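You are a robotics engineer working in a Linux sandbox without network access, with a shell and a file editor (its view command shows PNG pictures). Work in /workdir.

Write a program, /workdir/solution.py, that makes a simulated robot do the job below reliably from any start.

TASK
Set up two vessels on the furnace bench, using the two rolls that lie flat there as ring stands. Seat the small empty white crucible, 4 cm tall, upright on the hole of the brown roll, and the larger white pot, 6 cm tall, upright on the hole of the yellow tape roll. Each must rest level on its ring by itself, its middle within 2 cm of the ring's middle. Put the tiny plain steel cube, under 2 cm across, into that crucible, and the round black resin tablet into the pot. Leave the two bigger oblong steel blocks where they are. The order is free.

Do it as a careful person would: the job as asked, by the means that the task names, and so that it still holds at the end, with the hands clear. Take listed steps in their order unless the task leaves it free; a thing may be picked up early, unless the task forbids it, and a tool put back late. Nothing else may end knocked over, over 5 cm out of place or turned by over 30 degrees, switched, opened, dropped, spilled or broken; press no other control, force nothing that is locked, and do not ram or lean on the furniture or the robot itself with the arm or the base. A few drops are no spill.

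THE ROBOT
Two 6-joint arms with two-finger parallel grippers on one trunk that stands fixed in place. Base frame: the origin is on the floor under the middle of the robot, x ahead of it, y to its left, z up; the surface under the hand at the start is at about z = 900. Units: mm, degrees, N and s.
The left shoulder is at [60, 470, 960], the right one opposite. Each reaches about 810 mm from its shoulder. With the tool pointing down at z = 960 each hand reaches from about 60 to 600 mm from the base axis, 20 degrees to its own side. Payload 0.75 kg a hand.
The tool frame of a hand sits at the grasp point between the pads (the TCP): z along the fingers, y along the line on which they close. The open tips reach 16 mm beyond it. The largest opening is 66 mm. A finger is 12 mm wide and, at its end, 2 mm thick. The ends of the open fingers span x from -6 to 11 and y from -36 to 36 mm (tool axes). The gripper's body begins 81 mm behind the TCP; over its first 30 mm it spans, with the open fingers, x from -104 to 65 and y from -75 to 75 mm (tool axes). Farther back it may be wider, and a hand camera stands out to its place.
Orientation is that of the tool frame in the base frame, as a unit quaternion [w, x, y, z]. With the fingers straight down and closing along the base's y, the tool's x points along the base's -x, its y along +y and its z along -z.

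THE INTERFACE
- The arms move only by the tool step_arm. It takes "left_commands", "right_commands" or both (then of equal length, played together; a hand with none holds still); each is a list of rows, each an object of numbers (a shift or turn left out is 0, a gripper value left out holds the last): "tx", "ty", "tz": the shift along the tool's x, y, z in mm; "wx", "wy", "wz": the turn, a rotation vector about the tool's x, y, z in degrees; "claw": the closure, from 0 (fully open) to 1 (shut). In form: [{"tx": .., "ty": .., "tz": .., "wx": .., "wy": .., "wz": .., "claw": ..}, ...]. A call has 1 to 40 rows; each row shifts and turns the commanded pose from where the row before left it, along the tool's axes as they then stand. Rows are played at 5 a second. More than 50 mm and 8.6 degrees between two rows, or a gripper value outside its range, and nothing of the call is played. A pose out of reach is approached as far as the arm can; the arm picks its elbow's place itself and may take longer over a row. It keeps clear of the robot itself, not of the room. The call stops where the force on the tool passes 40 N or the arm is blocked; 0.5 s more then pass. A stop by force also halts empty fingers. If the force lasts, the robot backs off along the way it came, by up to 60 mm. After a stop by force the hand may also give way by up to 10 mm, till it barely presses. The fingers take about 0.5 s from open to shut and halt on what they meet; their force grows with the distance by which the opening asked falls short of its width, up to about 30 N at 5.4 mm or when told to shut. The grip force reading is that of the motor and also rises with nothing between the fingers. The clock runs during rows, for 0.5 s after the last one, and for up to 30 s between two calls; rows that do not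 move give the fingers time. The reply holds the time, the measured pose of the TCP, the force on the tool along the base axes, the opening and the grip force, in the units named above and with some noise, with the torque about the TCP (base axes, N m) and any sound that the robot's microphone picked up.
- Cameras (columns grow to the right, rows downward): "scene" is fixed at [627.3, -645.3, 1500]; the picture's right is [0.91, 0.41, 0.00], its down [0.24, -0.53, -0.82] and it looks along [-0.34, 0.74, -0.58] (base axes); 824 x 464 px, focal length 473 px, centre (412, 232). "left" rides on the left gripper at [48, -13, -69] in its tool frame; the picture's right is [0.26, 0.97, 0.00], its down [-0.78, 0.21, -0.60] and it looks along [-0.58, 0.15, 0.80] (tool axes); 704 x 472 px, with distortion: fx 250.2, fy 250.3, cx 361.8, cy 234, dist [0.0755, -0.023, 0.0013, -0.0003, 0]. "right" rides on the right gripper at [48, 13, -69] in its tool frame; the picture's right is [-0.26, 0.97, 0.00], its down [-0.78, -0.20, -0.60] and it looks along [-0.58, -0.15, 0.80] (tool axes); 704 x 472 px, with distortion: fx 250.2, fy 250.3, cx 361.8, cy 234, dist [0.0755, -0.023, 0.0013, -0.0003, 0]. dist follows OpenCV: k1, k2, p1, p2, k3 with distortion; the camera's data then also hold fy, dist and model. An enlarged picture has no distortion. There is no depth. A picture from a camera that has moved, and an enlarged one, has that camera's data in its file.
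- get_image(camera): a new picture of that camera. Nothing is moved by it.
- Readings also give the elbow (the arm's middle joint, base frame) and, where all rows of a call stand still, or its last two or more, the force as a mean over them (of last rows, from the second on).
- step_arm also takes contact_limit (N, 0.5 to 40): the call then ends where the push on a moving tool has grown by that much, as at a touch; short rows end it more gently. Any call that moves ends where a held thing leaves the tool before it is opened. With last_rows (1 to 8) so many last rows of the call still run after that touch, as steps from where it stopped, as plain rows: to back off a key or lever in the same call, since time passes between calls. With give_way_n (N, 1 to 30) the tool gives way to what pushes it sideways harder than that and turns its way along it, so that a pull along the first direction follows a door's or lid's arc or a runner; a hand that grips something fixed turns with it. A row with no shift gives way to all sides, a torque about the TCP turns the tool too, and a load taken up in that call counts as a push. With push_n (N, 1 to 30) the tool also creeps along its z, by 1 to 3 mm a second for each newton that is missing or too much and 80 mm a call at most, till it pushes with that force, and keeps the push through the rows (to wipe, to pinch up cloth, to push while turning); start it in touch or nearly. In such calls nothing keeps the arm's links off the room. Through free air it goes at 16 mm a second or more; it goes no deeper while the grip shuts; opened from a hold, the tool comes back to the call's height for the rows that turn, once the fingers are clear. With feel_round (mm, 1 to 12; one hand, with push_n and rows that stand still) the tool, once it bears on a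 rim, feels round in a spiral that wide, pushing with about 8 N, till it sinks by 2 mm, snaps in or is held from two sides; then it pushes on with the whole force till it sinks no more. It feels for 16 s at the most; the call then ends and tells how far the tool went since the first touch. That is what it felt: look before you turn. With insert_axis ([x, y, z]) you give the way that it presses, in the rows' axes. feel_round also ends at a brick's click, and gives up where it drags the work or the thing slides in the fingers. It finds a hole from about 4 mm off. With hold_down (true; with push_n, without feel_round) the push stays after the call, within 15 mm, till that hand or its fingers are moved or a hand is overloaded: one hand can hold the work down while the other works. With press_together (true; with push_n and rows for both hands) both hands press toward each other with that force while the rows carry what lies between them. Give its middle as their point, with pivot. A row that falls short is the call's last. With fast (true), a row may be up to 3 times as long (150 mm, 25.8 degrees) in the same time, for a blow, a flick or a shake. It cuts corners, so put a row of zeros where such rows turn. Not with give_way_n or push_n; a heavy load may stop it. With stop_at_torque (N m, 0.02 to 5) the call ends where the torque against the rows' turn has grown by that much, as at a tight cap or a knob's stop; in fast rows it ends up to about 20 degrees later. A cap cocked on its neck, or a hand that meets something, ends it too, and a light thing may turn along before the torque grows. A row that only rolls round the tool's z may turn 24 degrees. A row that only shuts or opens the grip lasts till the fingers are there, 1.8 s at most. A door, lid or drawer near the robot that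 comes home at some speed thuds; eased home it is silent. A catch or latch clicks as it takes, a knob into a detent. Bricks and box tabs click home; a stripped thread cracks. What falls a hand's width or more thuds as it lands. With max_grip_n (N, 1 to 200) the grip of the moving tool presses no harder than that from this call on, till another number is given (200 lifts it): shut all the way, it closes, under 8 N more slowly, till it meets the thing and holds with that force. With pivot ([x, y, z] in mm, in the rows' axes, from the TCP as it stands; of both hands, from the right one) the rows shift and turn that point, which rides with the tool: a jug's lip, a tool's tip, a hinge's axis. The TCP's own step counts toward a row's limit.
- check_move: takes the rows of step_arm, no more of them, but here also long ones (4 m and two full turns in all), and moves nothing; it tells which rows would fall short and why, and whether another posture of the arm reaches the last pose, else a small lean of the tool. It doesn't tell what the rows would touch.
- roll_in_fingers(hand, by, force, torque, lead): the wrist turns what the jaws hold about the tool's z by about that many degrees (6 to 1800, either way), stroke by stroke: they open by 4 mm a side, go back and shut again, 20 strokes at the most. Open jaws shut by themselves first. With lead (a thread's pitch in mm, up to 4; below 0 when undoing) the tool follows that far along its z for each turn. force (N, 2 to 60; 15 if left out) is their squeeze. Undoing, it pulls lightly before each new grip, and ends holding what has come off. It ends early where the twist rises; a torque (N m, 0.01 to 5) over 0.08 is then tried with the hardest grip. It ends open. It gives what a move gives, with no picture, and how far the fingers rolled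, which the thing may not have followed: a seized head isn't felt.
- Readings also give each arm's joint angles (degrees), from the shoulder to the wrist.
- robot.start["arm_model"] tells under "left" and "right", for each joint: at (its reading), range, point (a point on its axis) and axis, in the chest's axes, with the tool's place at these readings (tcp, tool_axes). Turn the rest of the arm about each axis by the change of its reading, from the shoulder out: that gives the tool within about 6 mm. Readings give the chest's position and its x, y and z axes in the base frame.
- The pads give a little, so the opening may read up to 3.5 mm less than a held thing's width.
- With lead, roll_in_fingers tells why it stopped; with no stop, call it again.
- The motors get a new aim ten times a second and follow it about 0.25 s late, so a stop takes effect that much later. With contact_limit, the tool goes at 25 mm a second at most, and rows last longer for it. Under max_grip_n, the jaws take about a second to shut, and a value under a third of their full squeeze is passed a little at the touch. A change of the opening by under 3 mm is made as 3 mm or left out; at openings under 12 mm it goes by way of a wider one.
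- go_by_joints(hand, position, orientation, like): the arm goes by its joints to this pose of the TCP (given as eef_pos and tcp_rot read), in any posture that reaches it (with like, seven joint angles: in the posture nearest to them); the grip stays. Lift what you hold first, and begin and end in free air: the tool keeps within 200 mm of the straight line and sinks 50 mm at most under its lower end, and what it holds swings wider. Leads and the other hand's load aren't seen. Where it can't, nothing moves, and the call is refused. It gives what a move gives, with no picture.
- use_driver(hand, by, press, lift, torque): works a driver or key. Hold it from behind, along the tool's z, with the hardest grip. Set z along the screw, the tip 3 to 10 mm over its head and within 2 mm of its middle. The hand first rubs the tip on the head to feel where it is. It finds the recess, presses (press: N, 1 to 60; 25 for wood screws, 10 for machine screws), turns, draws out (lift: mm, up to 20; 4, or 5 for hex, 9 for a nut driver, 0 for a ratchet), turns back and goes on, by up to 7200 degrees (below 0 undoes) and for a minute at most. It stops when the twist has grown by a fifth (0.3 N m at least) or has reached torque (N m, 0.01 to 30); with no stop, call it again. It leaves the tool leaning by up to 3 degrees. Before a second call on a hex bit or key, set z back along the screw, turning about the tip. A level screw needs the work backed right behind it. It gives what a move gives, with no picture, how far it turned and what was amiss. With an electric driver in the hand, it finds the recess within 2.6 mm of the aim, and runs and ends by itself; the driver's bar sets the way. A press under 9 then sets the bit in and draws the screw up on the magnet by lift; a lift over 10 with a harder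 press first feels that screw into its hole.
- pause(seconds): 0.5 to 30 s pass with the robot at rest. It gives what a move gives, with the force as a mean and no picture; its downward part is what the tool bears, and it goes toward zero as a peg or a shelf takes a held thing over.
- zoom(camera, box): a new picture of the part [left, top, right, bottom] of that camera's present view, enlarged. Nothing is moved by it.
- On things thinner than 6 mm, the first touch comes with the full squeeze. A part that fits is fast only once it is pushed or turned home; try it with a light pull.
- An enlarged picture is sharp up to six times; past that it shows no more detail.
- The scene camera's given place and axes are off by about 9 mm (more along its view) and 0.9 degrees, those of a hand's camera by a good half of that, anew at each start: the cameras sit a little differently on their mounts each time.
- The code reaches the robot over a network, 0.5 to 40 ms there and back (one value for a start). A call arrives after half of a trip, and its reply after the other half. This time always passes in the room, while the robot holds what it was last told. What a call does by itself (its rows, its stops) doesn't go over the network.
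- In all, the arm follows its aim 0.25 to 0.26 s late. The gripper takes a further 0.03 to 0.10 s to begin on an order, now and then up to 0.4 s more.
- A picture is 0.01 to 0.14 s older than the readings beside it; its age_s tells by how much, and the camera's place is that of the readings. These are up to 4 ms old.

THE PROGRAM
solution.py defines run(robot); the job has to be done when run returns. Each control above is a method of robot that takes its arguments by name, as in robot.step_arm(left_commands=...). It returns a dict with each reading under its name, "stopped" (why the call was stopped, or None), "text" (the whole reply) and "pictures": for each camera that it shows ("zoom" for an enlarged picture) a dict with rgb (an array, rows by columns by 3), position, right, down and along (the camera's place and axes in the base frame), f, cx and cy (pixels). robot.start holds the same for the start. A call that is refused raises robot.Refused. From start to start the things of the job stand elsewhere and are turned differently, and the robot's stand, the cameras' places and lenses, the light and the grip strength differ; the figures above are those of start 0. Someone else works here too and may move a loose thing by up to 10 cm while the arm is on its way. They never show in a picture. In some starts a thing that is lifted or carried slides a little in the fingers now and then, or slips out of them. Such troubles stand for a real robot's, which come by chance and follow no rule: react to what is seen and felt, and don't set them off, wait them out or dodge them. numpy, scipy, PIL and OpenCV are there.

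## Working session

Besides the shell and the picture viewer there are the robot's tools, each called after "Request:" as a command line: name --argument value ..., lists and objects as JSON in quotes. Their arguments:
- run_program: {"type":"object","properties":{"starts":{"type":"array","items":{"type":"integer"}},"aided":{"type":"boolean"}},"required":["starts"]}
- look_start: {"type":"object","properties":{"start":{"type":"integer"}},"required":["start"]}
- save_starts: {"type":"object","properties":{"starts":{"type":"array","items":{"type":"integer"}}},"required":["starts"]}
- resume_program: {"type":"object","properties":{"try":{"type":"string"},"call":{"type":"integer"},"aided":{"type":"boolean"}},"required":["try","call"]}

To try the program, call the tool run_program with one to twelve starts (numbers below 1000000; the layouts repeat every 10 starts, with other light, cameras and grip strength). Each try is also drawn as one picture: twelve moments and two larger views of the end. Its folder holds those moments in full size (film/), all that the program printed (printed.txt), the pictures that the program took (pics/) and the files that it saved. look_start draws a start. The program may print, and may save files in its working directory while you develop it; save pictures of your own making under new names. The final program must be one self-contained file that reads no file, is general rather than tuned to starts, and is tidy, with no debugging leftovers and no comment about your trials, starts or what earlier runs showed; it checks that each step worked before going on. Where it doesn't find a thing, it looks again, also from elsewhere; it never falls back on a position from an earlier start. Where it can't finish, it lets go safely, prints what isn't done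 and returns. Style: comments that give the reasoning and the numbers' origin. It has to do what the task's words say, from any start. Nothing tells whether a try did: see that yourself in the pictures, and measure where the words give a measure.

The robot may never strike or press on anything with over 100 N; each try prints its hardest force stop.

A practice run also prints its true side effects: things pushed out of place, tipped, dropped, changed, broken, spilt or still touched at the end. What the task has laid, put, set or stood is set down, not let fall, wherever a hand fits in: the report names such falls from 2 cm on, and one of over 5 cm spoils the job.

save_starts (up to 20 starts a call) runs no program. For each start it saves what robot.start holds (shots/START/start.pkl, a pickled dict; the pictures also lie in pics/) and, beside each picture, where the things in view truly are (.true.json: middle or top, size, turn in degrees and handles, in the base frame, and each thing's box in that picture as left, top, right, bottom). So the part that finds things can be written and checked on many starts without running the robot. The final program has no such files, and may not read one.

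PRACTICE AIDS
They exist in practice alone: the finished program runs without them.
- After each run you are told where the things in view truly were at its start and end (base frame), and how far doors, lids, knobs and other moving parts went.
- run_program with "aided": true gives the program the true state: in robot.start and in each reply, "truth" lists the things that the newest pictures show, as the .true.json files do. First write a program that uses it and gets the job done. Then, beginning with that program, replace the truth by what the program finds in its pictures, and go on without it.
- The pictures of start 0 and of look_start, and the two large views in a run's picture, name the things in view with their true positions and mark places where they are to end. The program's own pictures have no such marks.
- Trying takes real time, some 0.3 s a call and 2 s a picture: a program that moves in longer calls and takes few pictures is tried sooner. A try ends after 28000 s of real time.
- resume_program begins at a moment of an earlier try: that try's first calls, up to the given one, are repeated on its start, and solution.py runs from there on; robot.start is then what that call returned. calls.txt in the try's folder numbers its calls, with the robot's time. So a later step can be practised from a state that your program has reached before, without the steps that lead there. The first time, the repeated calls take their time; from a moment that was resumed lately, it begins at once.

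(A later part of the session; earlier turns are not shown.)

View /workdir/v/m_scene_0.png

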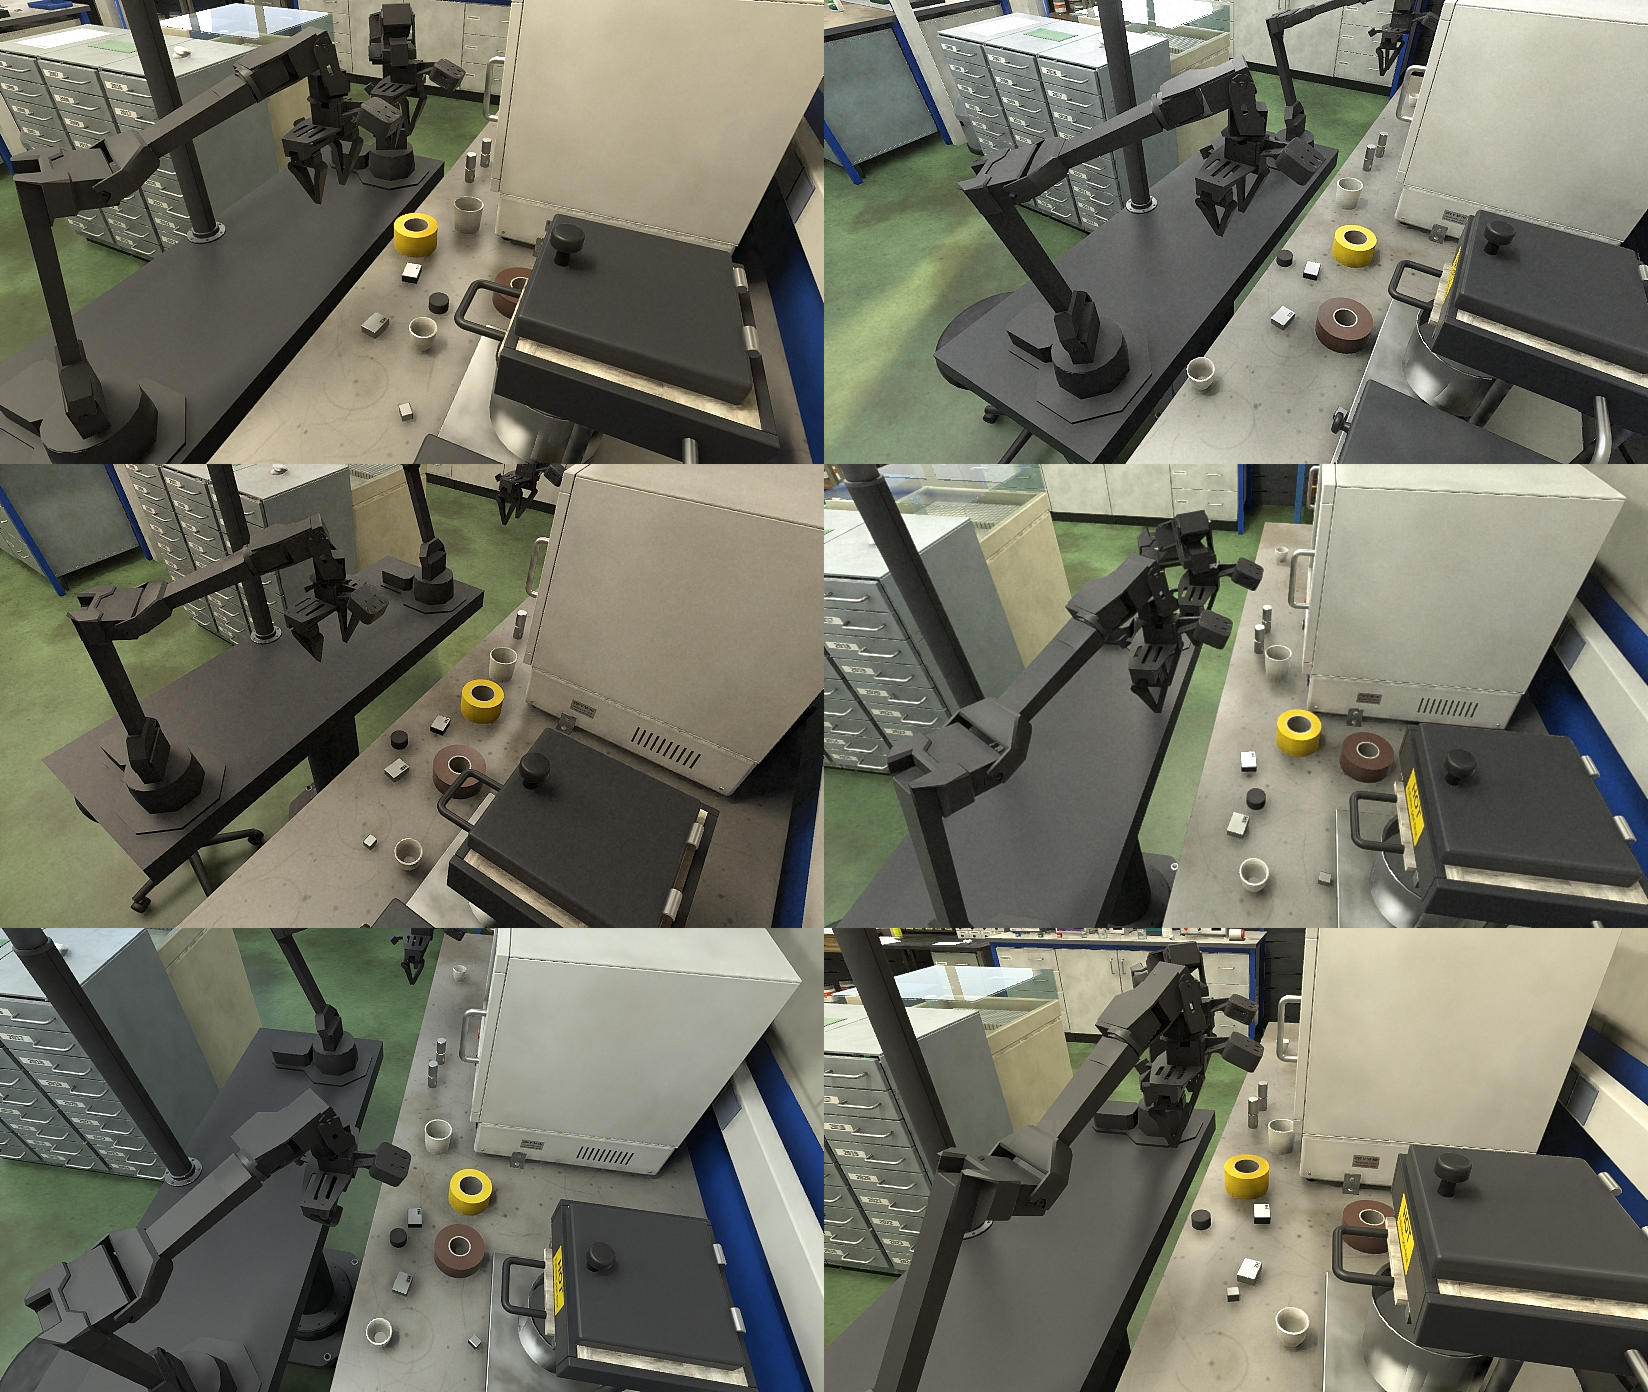

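View /workdir/v/m_scene_1.png

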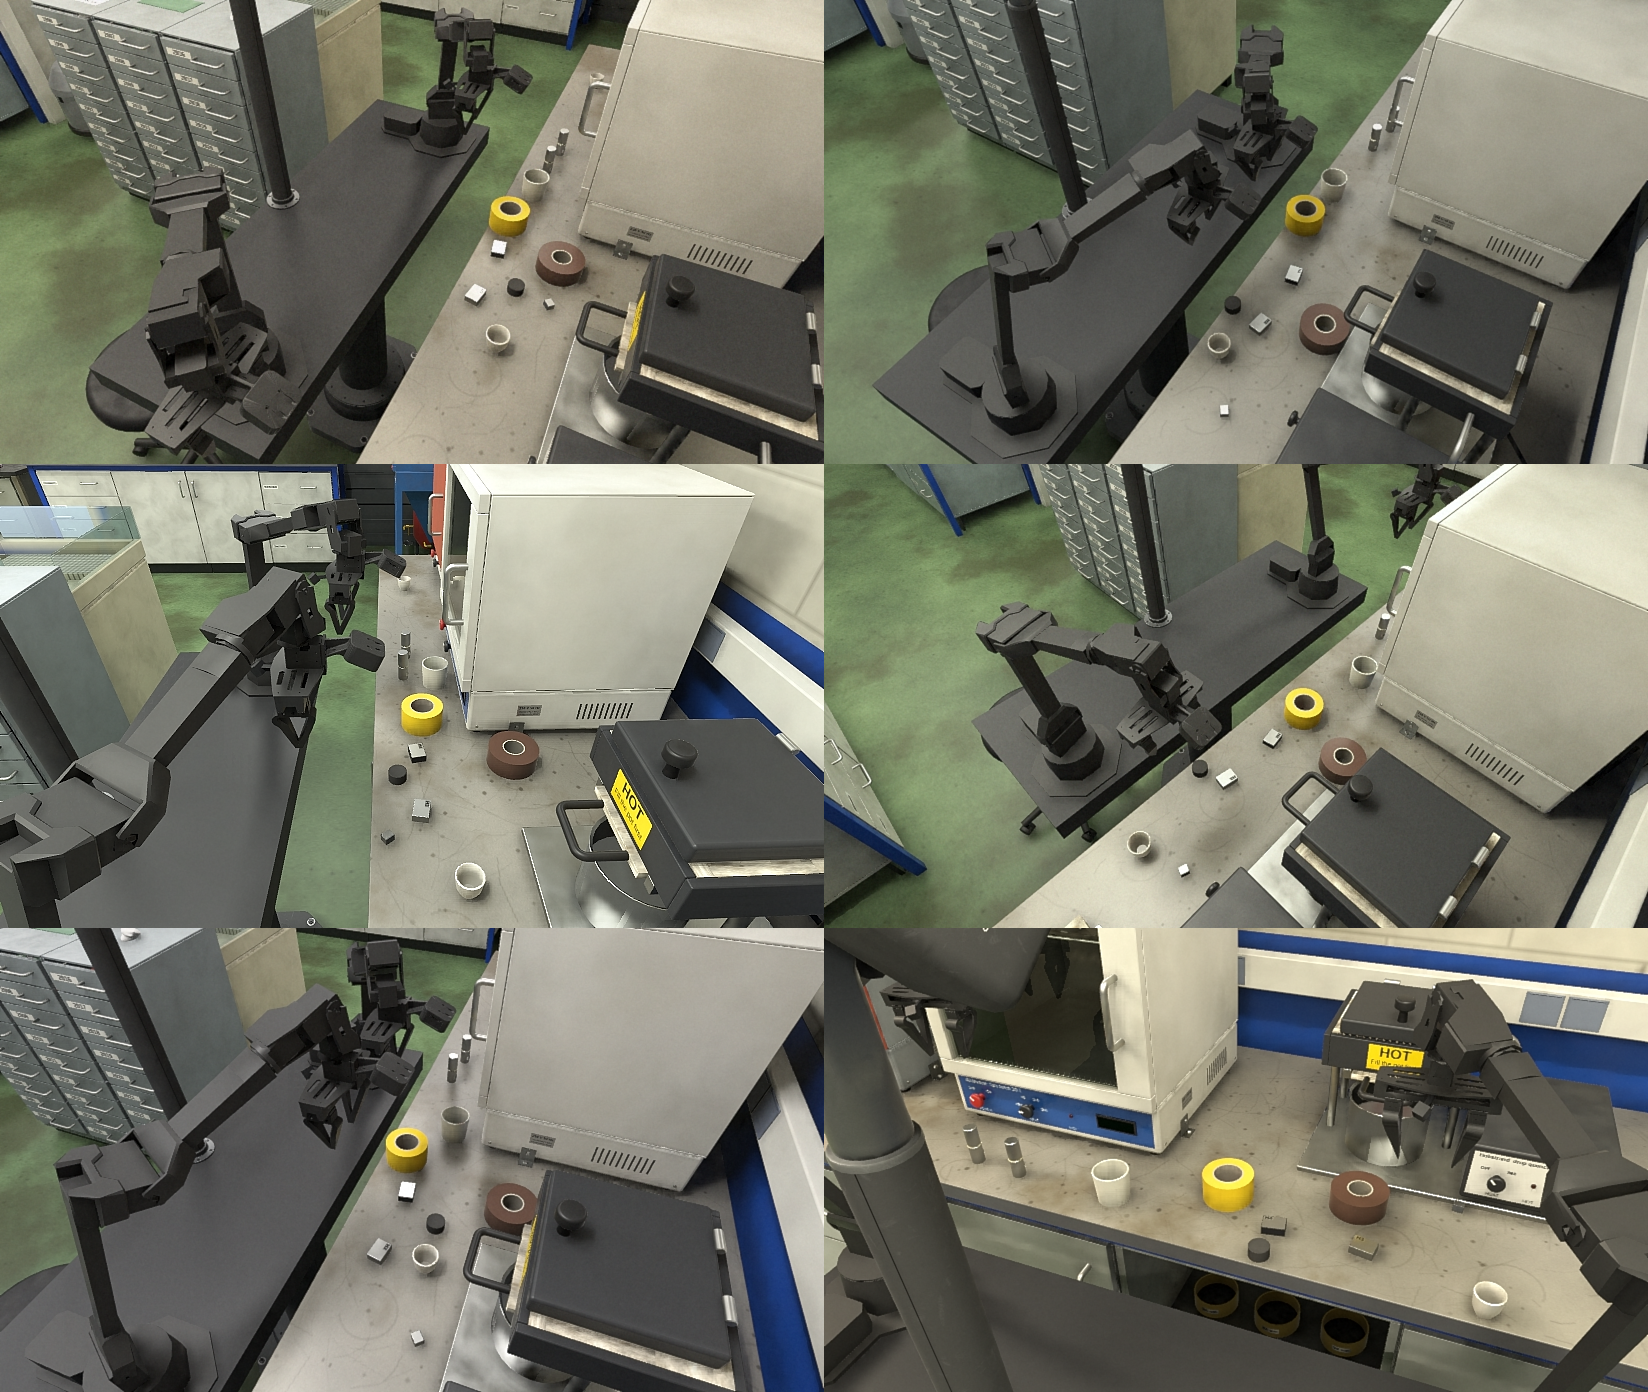

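View /workdir/v/m_right_0.png

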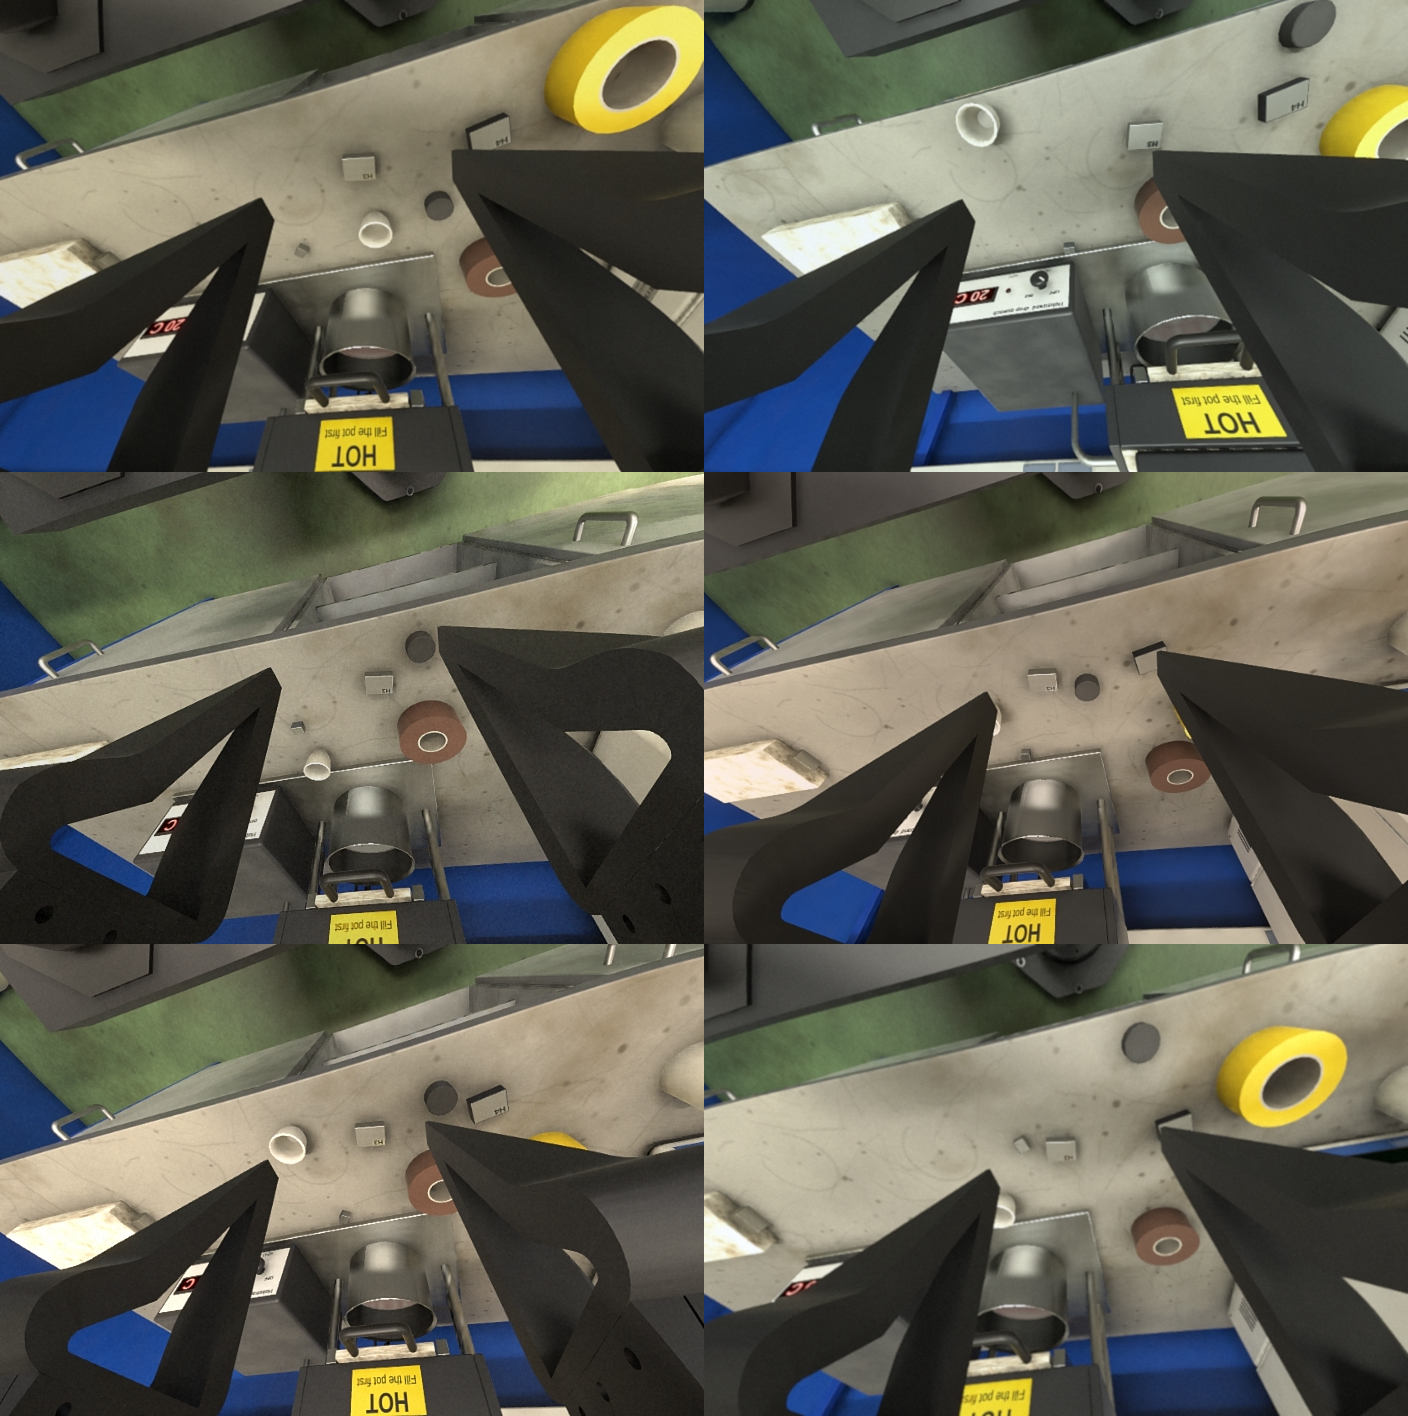

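```bash
cd /workdir; python3 -c "
from PIL import Image
ims=[Image.open(f'shots/{s}/pics/000_scene.png') for s in [12,13,14,16,18,19]]
w,h=ims[0].size
M=Image.new('RGB',(w*2,h*3))
for i,im in enumerate(ims): M.paste(im,((i%2)*w,(i//2)*h))
M.save('v/m.png')
import pickle,numpy as np
from scipy.spatial.transform import Rotation as Ro
np.set_printoptions(precision=3,suppress=True,linewidth=200)
for s in range(20):
    d=pickle.load(open(f'shots/{s}/start.pkl','rb'))
    for h in ['left','right']:
        q=d[h+'_tcp_rot'];R=Ro.from_quat([q[1],q[2],q[3],q[0]]).as_matrix();p=np.array(d[h+'_eef_pos']);c=d['pictures'][h]
        print(s,h,R.T@(c['position']-p),R.T@c['along'],R.T@c['right'],c['f'],c['cx'],c['cy'],c['rgb'].shape,c['dist'][:2], d['pictures']['scene']['rgb'].shape)
"
```

```text
0 left [ 47.785 -12.374 -68.367] [-0.577  0.154  0.802] [ 0.257  0.967 -0.   ] 250.2 361.8 234.0 (472, 704, 3) [ 0.075 -0.023] (464, 824, 3)
0 right [ 47.789  12.842 -69.119] [-0.578 -0.153  0.802] [-0.256  0.967  0.   ] 250.2 361.8 234.0 (472, 704, 3) [ 0.075 -0.023] (464, 824, 3)
1 left [ 47.924 -12.495 -68.419] [-0.578  0.152  0.802] [0.256 0.967 0.001] 250.2 361.8 234.0 (472, 704, 3) [ 0.075 -0.023] (464, 824, 3)
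1 right [ 47.689  12.88  -69.093] [-0.577 -0.153  0.802] [-0.256  0.967 -0.   ] 250.2 361.8 234.0 (472, 704, 3) [ 0.075 -0.023] (464, 824, 3)
2 left [ 47.548 -12.968 -68.259] [-0.577  0.155  0.802] [ 0.257  0.966 -0.001] 250.2 361.8 234.0 (472, 704, 3) [ 0.075 -0.023] (464, 824, 3)
2 right [ 47.827  12.305 -68.846] [-0.576 -0.152  0.803] [-0.256  0.967 -0.001] 250.2 361.8 234.0 (472, 704, 3) [ 0.075 -0.023] (464, 824, 3)
3 left [ 47.485 -12.375 -68.269] [-0.577  0.153  0.802] [0.258 0.966 0.001] 250.2 361.8 234.0 (472, 704, 3) [ 0.075 -0.023] (464, 824, 3)
3 right [ 47.813  12.55  -68.717] [-0.578 -0.153  0.801] [-0.256  0.967 -0.   ] 250.2 361.8 234.0 (472, 704, 3) [ 0.075 -0.023] (464, 824, 3)
4 left [ 47.734 -13.469 -67.742] [-0.577  0.152  0.803] [0.255 0.967 0.   ] 250.2 361.8 234.0 (472, 704, 3) [ 0.075 -0.023] (464, 824, 3)
4 right [ 48.214  12.448 -68.914] [-0.575 -0.153  0.804] [-0.257  0.966  0.   ] 250.2 361.8 234.0 (472, 704, 3) [ 0.075 -0.023] (464, 824, 3)
5 left [ 47.986 -12.31  -68.439] [-0.576  0.152  0.803] [0.258 0.966 0.002] 250.2 361.8 234.0 (472, 704, 3) [ 0.075 -0.023] (464, 824, 3)
5 right [ 47.689  13.103 -69.149] [-0.578 -0.153  0.802] [-0.254  0.967  0.001] 250.2 361.8 234.0 (472, 704, 3) [ 0.075 -0.023] (464, 824, 3)
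6 left [ 48.087 -12.546 -68.615] [-0.575  0.154  0.804] [ 0.257  0.967 -0.001] 250.2 361.8 234.0 (472, 704, 3) [ 0.075 -0.023] (464, 824, 3)
6 right [ 47.959  13.04  -69.091] [-0.577 -0.152  0.802] [-0.255  0.967  0.   ] 250.2 361.8 234.0 (472, 704, 3) [ 0.075 -0.023] (464, 824, 3)
7 left [ 47.573 -13.016 -68.344] [-0.575  0.154  0.804] [ 0.257  0.966 -0.001] 250.2 361.8 234.0 (472, 704, 3) [ 0.075 -0.023] (464, 824, 3)
7 right [ 47.89   12.343 -69.014] [-0.575 -0.152  0.804] [-0.256  0.967 -0.   ] 250.2 361.8 234.0 (472, 704, 3) [ 0.075 -0.023] (464, 824, 3)
8 left [ 47.909 -12.255 -68.014] [-0.577  0.152  0.802] [0.255 0.967 0.   ] 250.2 361.8 234.0 (472, 704, 3) [ 0.075 -0.023] (464, 824, 3)
8 right [ 47.452  13.01  -68.856] [-0.578 -0.155  0.802] [-0.257  0.966  0.001] 250.2 361.8 234.0 (472, 704, 3) [ 0.075 -0.023] (464, 824, 3)
9 left [ 47.31  -12.7   -68.217] [-0.577  0.153  0.803] [ 0.257  0.967 -0.   ] 250.2 361.8 234.0 (472, 704, 3) [ 0.075 -0.023] (464, 824, 3)
9 right [ 47.79   12.286 -68.801] [-0.577 -0.151  0.803] [-0.255  0.967 -0.001] 250.2 361.8 234.0 (472, 704, 3) [ 0.075 -0.023] (464, 824, 3)
10 left [ 47.408 -13.184 -67.98 ] [-0.576  0.154  0.803] [ 0.256  0.967 -0.002] 250.2 361.8 234.0 (472, 704, 3) [ 0.075 -0.023] (464, 824, 3)
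10 right [ 48.036  12.699 -68.742] [-0.576 -0.153  0.803] [-0.257  0.966 -0.001] 250.2 361.8 234.0 (472, 704, 3) [ 0.075 -0.023] (464, 824, 3)
11 left [ 47.747 -12.537 -68.195] [-0.577  0.153  0.802] [ 0.255  0.967 -0.001] 250.2 361.8 234.0 (472, 704, 3) [ 0.075 -0.023] (464, 824, 3)
11 right [ 47.99   12.38  -69.088] [-0.575 -0.152  0.804] [-0.257  0.967 -0.001] 250.2 361.8 234.0 (472, 704, 3) [ 0.075 -0.023] (464, 824, 3)
12 left [ 47.985 -12.548 -68.315] [-0.576  0.155  0.803] [ 0.258  0.966 -0.001] 250.2 361.8 234.0 (472, 704, 3) [ 0.075 -0.023] (464, 824, 3)
12 right [ 47.388  12.942 -68.922] [-0.575 -0.153  0.804] [-0.255  0.967  0.001] 250.2 361.8 234.0 (472, 704, 3) [ 0.075 -0.023] (464, 824, 3)
13 left [ 47.218 -13.212 -68.059] [-0.577  0.154  0.802] [ 0.256  0.967 -0.001] 250.2 361.8 234.0 (472, 704, 3) [ 0.075 -0.023] (464, 824, 3)
13 right [ 48.127  12.443 -68.918] [-0.577 -0.153  0.802] [-0.256  0.967 -0.   ] 250.2 361.8 234.0 (472, 704, 3) [ 0.075 -0.023] (464, 824, 3)
14 left [ 48.238 -12.666 -68.637] [-0.577  0.154  0.802] [0.258 0.966 0.   ] 250.2 361.8 234.0 (472, 704, 3) [ 0.075 -0.023] (464, 824, 3)
14 right [ 47.388  12.918 -68.969] [-0.577 -0.152  0.802] [-0.255  0.967 -0.   ] 250.2 361.8 234.0 (472, 704, 3) [ 0.075 -0.023] (464, 824, 3)
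15 left [ 47.909 -13.391 -67.995] [-0.578  0.153  0.801] [ 0.256  0.967 -0.   ] 250.2 361.8 234.0 (472, 704, 3) [ 0.075 -0.023] (464, 824, 3)
15 right [ 48.088  12.944 -68.918] [-0.579 -0.155  0.8  ] [-0.257  0.967  0.001] 250.2 361.8 234.0 (472, 704, 3) [ 0.075 -0.023] (464, 824, 3)
16 left [ 47.585 -12.711 -68.346] [-0.579  0.152  0.801] [0.255 0.967 0.001] 250.2 361.8 234.0 (472, 704, 3) [ 0.075 -0.023] (464, 824, 3)
16 right [ 47.763  12.605 -69.327] [-0.579 -0.153  0.801] [-0.258  0.966 -0.002] 250.2 361.8 234.0 (472, 704, 3) [ 0.075 -0.023] (464, 824, 3)
17 left [ 48.21  -12.617 -68.242] [-0.578  0.151  0.802] [0.256 0.967 0.002] 250.2 361.8 234.0 (472, 704, 3) [ 0.075 -0.023] (464, 824, 3)
17 right [ 47.853  13.109 -68.954] [-0.579 -0.155  0.801] [-0.257  0.966  0.001] 250.2 361.8 234.0 (472, 704, 3) [ 0.075 -0.023] (464, 824, 3)
18 left [ 48.409 -12.854 -68.116] [-0.576  0.154  0.803] [ 0.256  0.967 -0.002] 250.2 361.8 234.0 (472, 704, 3) [ 0.075 -0.023] (464, 824, 3)
18 right [ 47.753  13.047 -68.927] [-0.576 -0.153  0.803] [-0.255  0.967  0.002] 250.2 361.8 234.0 (472, 704, 3) [ 0.075 -0.023] (464, 824, 3)
19 left [ 48.046 -12.9   -68.118] [-0.577  0.154  0.802] [ 0.256  0.967 -0.001] 250.2 361.8 234.0 (472, 704, 3) [ 0.075 -0.023] (464, 824, 3)
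19 right [ 47.588  13.28  -68.996] [-0.576 -0.152  0.803] [-0.257  0.966 -0.001] 250.2 361.8 234.0 (472, 704, 3) [ 0.075 -0.023] (464, 824, 3)
```

View /workdir/v/m.png

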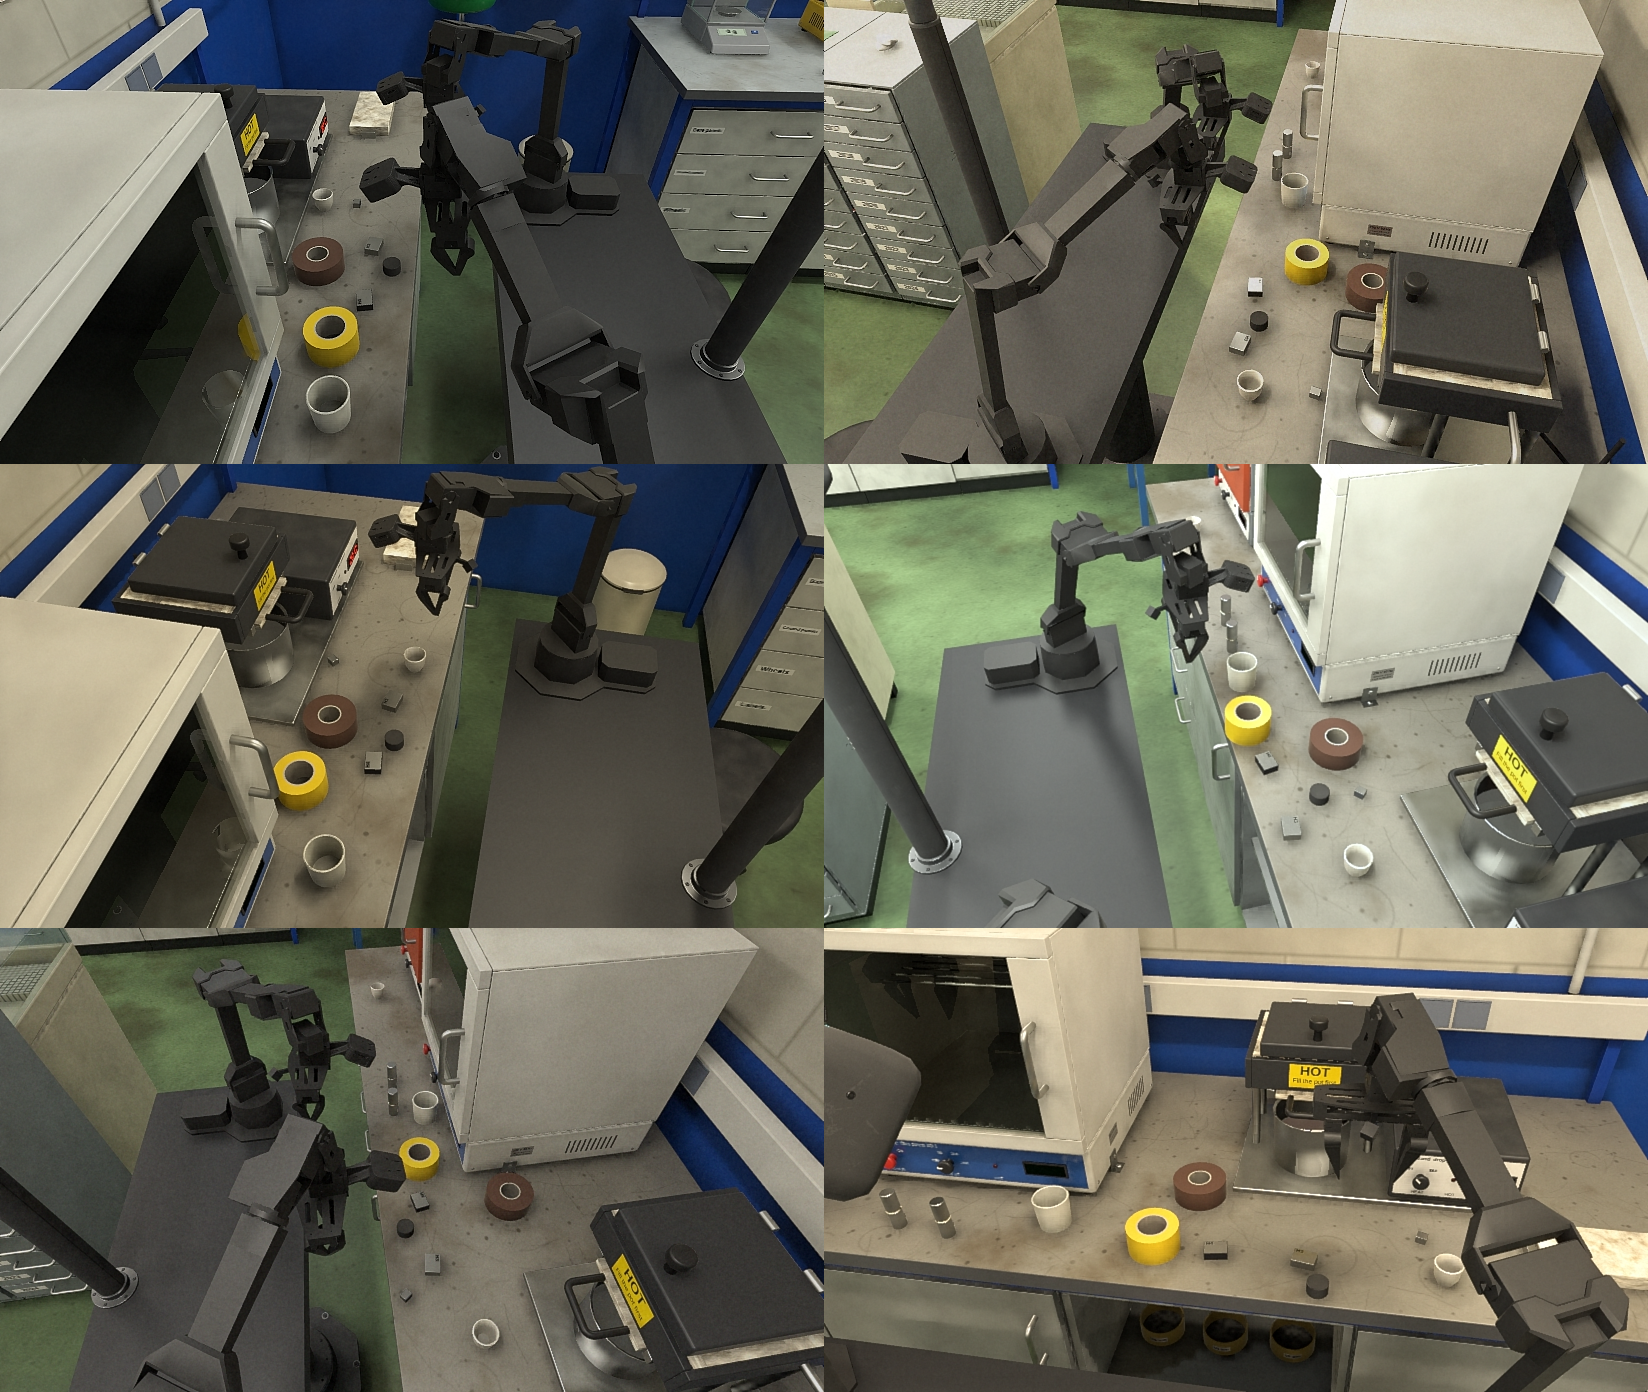

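```bash
mkdir -p /workdir/dev; cd /workdir
cat > solution.py <<'EOF'
import numpy as np, pickle, os, sys, time
from scipy.spatial.transform import Rotation as Ro
LOG=[]
def rot(q): return Ro.from_quat([q[1],q[2],q[3],q[0]]).as_matrix()
def run(robot):
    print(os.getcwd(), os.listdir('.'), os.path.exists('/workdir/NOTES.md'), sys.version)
    print([a for a in dir(robot) if not a.startswith('_')])
    def call(name,**kw):
        r=getattr(robot,name)(**kw); LOG.append((name,kw,r)); return r
    sc=robot.start['pictures']['scene']
    def proj(p):
        d=np.array(p)-sc['position']; z=d@sc['along']; return sc['cx']+sc['f']*d@sc['right']/z, sc['cy']+sc['f']*d@sc['down']/z
    for t in robot.start['truth']:
        if t['name'] in('crucible','emery cloth roll','dosing pot','tape roll','steel section'):
            u,v=proj(t['centre']); r=call('zoom',camera='scene',box=[int(u-60),int(v-40),int(u+60),int(v+40)])
    print(r['text']); print(r.keys(), {k:(v if k!='rgb' else v.shape) for k,v in r['pictures']['zoom'].items()})
    def show(r): print(r['time_s'],r['right_eef_pos'],r['right_tcp_rot'],r['right_wrist_force'],r['right_opening'],r['right_joint angles'],r['stopped'],list(r.get('pictures',{})))
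    r=call('step_arm',right_commands=[{}]); print(r['text']); show(r)
    for i in range(3): show(call('step_arm',right_commands=[{}]))
    show(call('step_arm',right_commands=[{'tx':-25,'tz':25}]*4))
    for i in range(3): show(call('step_arm',right_commands=[{}]))
    for k in ['tx','ty','tz']:
        for s in (1,-1):
            print(k,s)
            for i in range(4): show(call('step_arm',right_commands=[{k:2*s}]))
    r=call('check_move',right_commands=[{'tx':-400}]); print(r['text'])
    r=call('pause',seconds=1); print(r['text'])
    r=call('get_image',camera='right'); print(r['text'], r.keys())
    r=call('zoom',camera='right',box=[200,100,500,300]); print({k:(v if k!='rgb' else v.shape) for k,v in r['pictures']['zoom'].items()})
    pickle.dump(LOG,open('log.pkl','wb'))
EOF
```

```text
(no output)
```

Request:
run_program --starts '[1]' --aided true

```text
start 1: the program ran to its end; ended at 25 s after 41 calls; force stops 0; side effects: none; picture: runs/002_start1/film.png
truly, at the start (base frame, mm): crucible middle [277.0, -429.0, 920.0], turned -3.0 degrees; emery cloth roll middle [448.0, -209.0, 920.0], turned -65.0 degrees; dosing pot middle [323.0, 202.0, 930.0], turned -91.0 degrees; tape roll middle [397.0, 13.0, 925.0], turned 161.0 degrees; steel section middle [499.0, -374.0, 907.0], turned 83.0 degrees; resin tablet middle [274.0, -86.0, 911.0], turned 164.0 degrees; curing oven door middle [439.0, 383.0, 1207.0], turned to 0.0 degrees (shut 0.0, open 110.0); glued stud pair middle [330.0, 500.0, 938.0], turned 90.0 degrees; glued stud pair middle [320.0, 400.0, 938.0], turned 90.0 degrees; curing oven heat dial middle [435.0, 451.0, 962.0], turned to -0.0 degrees (shut 0.0, open 180.0); curing oven power switch middle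 [435.0, 569.0, 962.0], turned to -0.0 degrees (shut 0.0, open 90.0); steel test block middle [340.0, -240.0, 908.0], turned -100.0 degrees; quench furnace heat switch middle [505.0, -422.0, 966.0], turned to -0.0 degrees (shut 0.0, open 90.0); steel test block middle [340.0, -90.0, 908.0], turned -80.0 degrees; quench furnace drop gate middle [638.0, -220.0, 1083.0], slid to 0.0 (shut 0.0, open 122.0); quench furnace lid middle [681.0, -220.0, 1166.0], turned to -0.0 degrees (shut 0.0, open 100.0)
truly, at the end (base frame, mm): crucible middle [277.0, -429.0, 920.0], turned -3.0 degrees; emery cloth roll middle [448.0, -209.0, 920.0], turned -65.0 degrees; dosing pot middle [323.0, 202.0, 930.0], turned -91.0 degrees; tape roll middle [397.0, 13.0, 925.0], turned 161.0 degrees; steel section middle [499.0, -374.0, 907.0], turned 83.0 degrees; resin tablet middle [274.0, -86.0, 911.0], turned 164.0 degrees; curing oven door middle [439.0, 383.0, 1207.0], turned to 0.0 degrees (shut 0.0, open 110.0); steel test block middle [340.0, -240.0, 908.0], turned -100.0 degrees; quench furnace heat switch middle [505.0, -422.0, 966.0], turned to -0.0 degrees (shut 0.0, open 90.0); glued stud pair middle [330.0, 500.0, 938.0], turned 90.0 degrees; glued stud pair middle [320.0, 400.0, 938.0], turned 90.0 degrees; curing oven heat dial middle [435.0, 451.0, 962.0], turned to -0.0 degrees (shut 0.0, open 180.0); curing oven power switch middle [435.0, 569.0, 962.0], turned to -0.0 degrees (shut 0.0, open 90.0); quench furnace drop gate middle [638.0, -220.0, 1083.0], slid to 0.0 (shut 0.0, open 122.0); steel test block middle [340.0, -90.0, 908.0], turned -80.0 degrees; quench pot middle [635.0, -220.0, 968.0], turned 90.0 degrees
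truly, parts that move: curing oven door turns from 0 (shut) to 110 (open) degrees: 0 at the start, 0 to 0 on the way, 0 at the end; curing oven heat dial turns from 0 (shut) to 180 (open) degrees: -0 at the start, -0 to -0 on the way, -0 at the end; curing oven power switch turns from 0 (shut) to 90 (open) degrees: -0 at the start, -0 to -0 on the way, -0 at the end; quench furnace heat switch turns from 0 (shut) to 90 (open) degrees: -0 at the start, -0 to -0 on the way, -0 at the end; quench furnace drop gate slides from 0 (shut) to 122 (open) mm: 0 at the start, 0 to 0 on the way, 0 at the end; quench furnace lid turns from 0 (shut) to 100 (open) degrees: -0 at the start, -0 to -0 on the way, -0 at the end
6.6, -1.4, 0.0, 87.7, -0.1, 94.2, 26.5] None []
18.0 [373.6, -315.1, 1080.6] [-0.003, -0.001, 1.0, -0.003] [1.5, 1.8, 2.7] 65.9 [26.4, -1.4, 0.0, 87.7, -0.1, 94.2, 26.2] None []
tz 1
18.8 [374.2, -315.9, 1079.0] [-0.003, -0.001, 1.0, -0.003] [6.0, 4.2, 7.3] 65.9 [26.2, -1.3, 0.0, 88.0, -0.1, 93.9, 26.0] None []
19.5 [374.3, -316.2, 1076.7] [-0.004, -0.001, 1.0, -0.003] [6.5, 5.9, 7.3] 65.9 [26.1, -1.3, 0.0, 88.4, -0.1, 93.5, 26.0] None []
20.2 [374.2, -316.1, 1075.2] [-0.004, -0.001, 1.0, -0.003] [7.1, 4.3, 7.2] 65.9 [26.1, -1.3, 0.0, 88.7, -0.1, 93.3, 26.0] None []
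20.9 [374.3, -316.2, 1072.4] [-0.005, -0.001, 1.0, -0.003] [7.6, 3.3, 7.1] 65.9 [26.1, -1.3, 0.0, 89.2, -0.1, 92.8, 26.0] None []
tz -1
21.6 [374.2, -316.2, 1072.3] [-0.005, -0.001, 1.0, -0.003] [1.5, 0.6, 1.2] 65.9 [26.1, -1.3, 0.0, 89.2, -0.1, 92.8, 26.0] None []
22.4 [373.0, -317.0, 1072.7] [-0.008, -0.001, 1.0, -0.005] [-7.6, -2.4, -8.4] 65.9 [26.1, -1.4, 0.0, 89.2, -0.1, 93.2, 26.0] None []
23.1 [372.6, -317.3, 1074.1] [-0.009, -0.001, 1.0, -0.005] [-7.1, -3.4, -10.1] 65.9 [26.1, -1.4, 0.0, 89.0, -0.1, 93.6, 26.0] None []
23.8 [372.8, -317.0, 1076.4] [-0.008, -0.001, 1.0, -0.005] [-8.2, -4.3, -9.4] 65.9 [26.1, -1.4, 0.0, 88.5, -0.1, 94.0, 26.0] None []
right hand would fall short: row 1 (row 1: the arm is stretched; short by 226.0 mm and 0.0 degrees; no clear posture reaches the last pose from here)
time_s: 25.3
left_eef_pos: [300.0, 470.0, 1176.0]
left_tcp_rot: [-0.004, 0.001, 1.0, -0.001]
left_wrist_force: [0.0, -0.9, -0.2]
left_mean force: [0.01, -0.11, -0.01]
left_wrist_torque: [0.06, 0.02, 0.01]
left_opening: 65.9
left_gripper_force: 0.0
left_joint angles: [-0.1, -18.0, 0.0, 86.1, 0.2, 112.4, -0.2]
left_elbow: [24.2, 469.9, 1264.1]
right_eef_pos: [373.0, -316.9, 1076.8]
right_tcp_rot: [-0.008, -0.001, 1.0, -0.005]
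right_wrist_force: [-7.0, -2.6, -7.5]
right_mean force: [-7.23, -3.59, -8.44]
right_wrist_torque: [0.13, -0.27, 0.0]
right_opening: 65.9
right_gripper_force: 0.1
right_joint angles: [26.1, -1.4, 0.0, 88.5, -0.1, 94.0, 26.0]
right_elbow: [107.0, -447.0, 1261.0]
chest position: [-0.1, 0.1, 959.8]
chest axes: [[1.0, 0.0, 0.0], [0.0, 1.0, 0.0], [0.0, 0.0, 1.0]]
taken dict_keys(['stopped', 'text', 'taken', 'truth', 'pictures'])
{'position': array([ 326.2, -303.4, 1146.3]), 'right': array([ 0.2539,  0.9672, -0.0138]), 'down': array([ 0.7849, -0.1977,  0.5871]), 'along': array([ 0.5651, -0.1599, -0.8094]), 'f': 600.8, 'cx': 378.2, 'cy': 316.1, 'age_s': 0.052, 'rgb': (474, 704, 3)}
```

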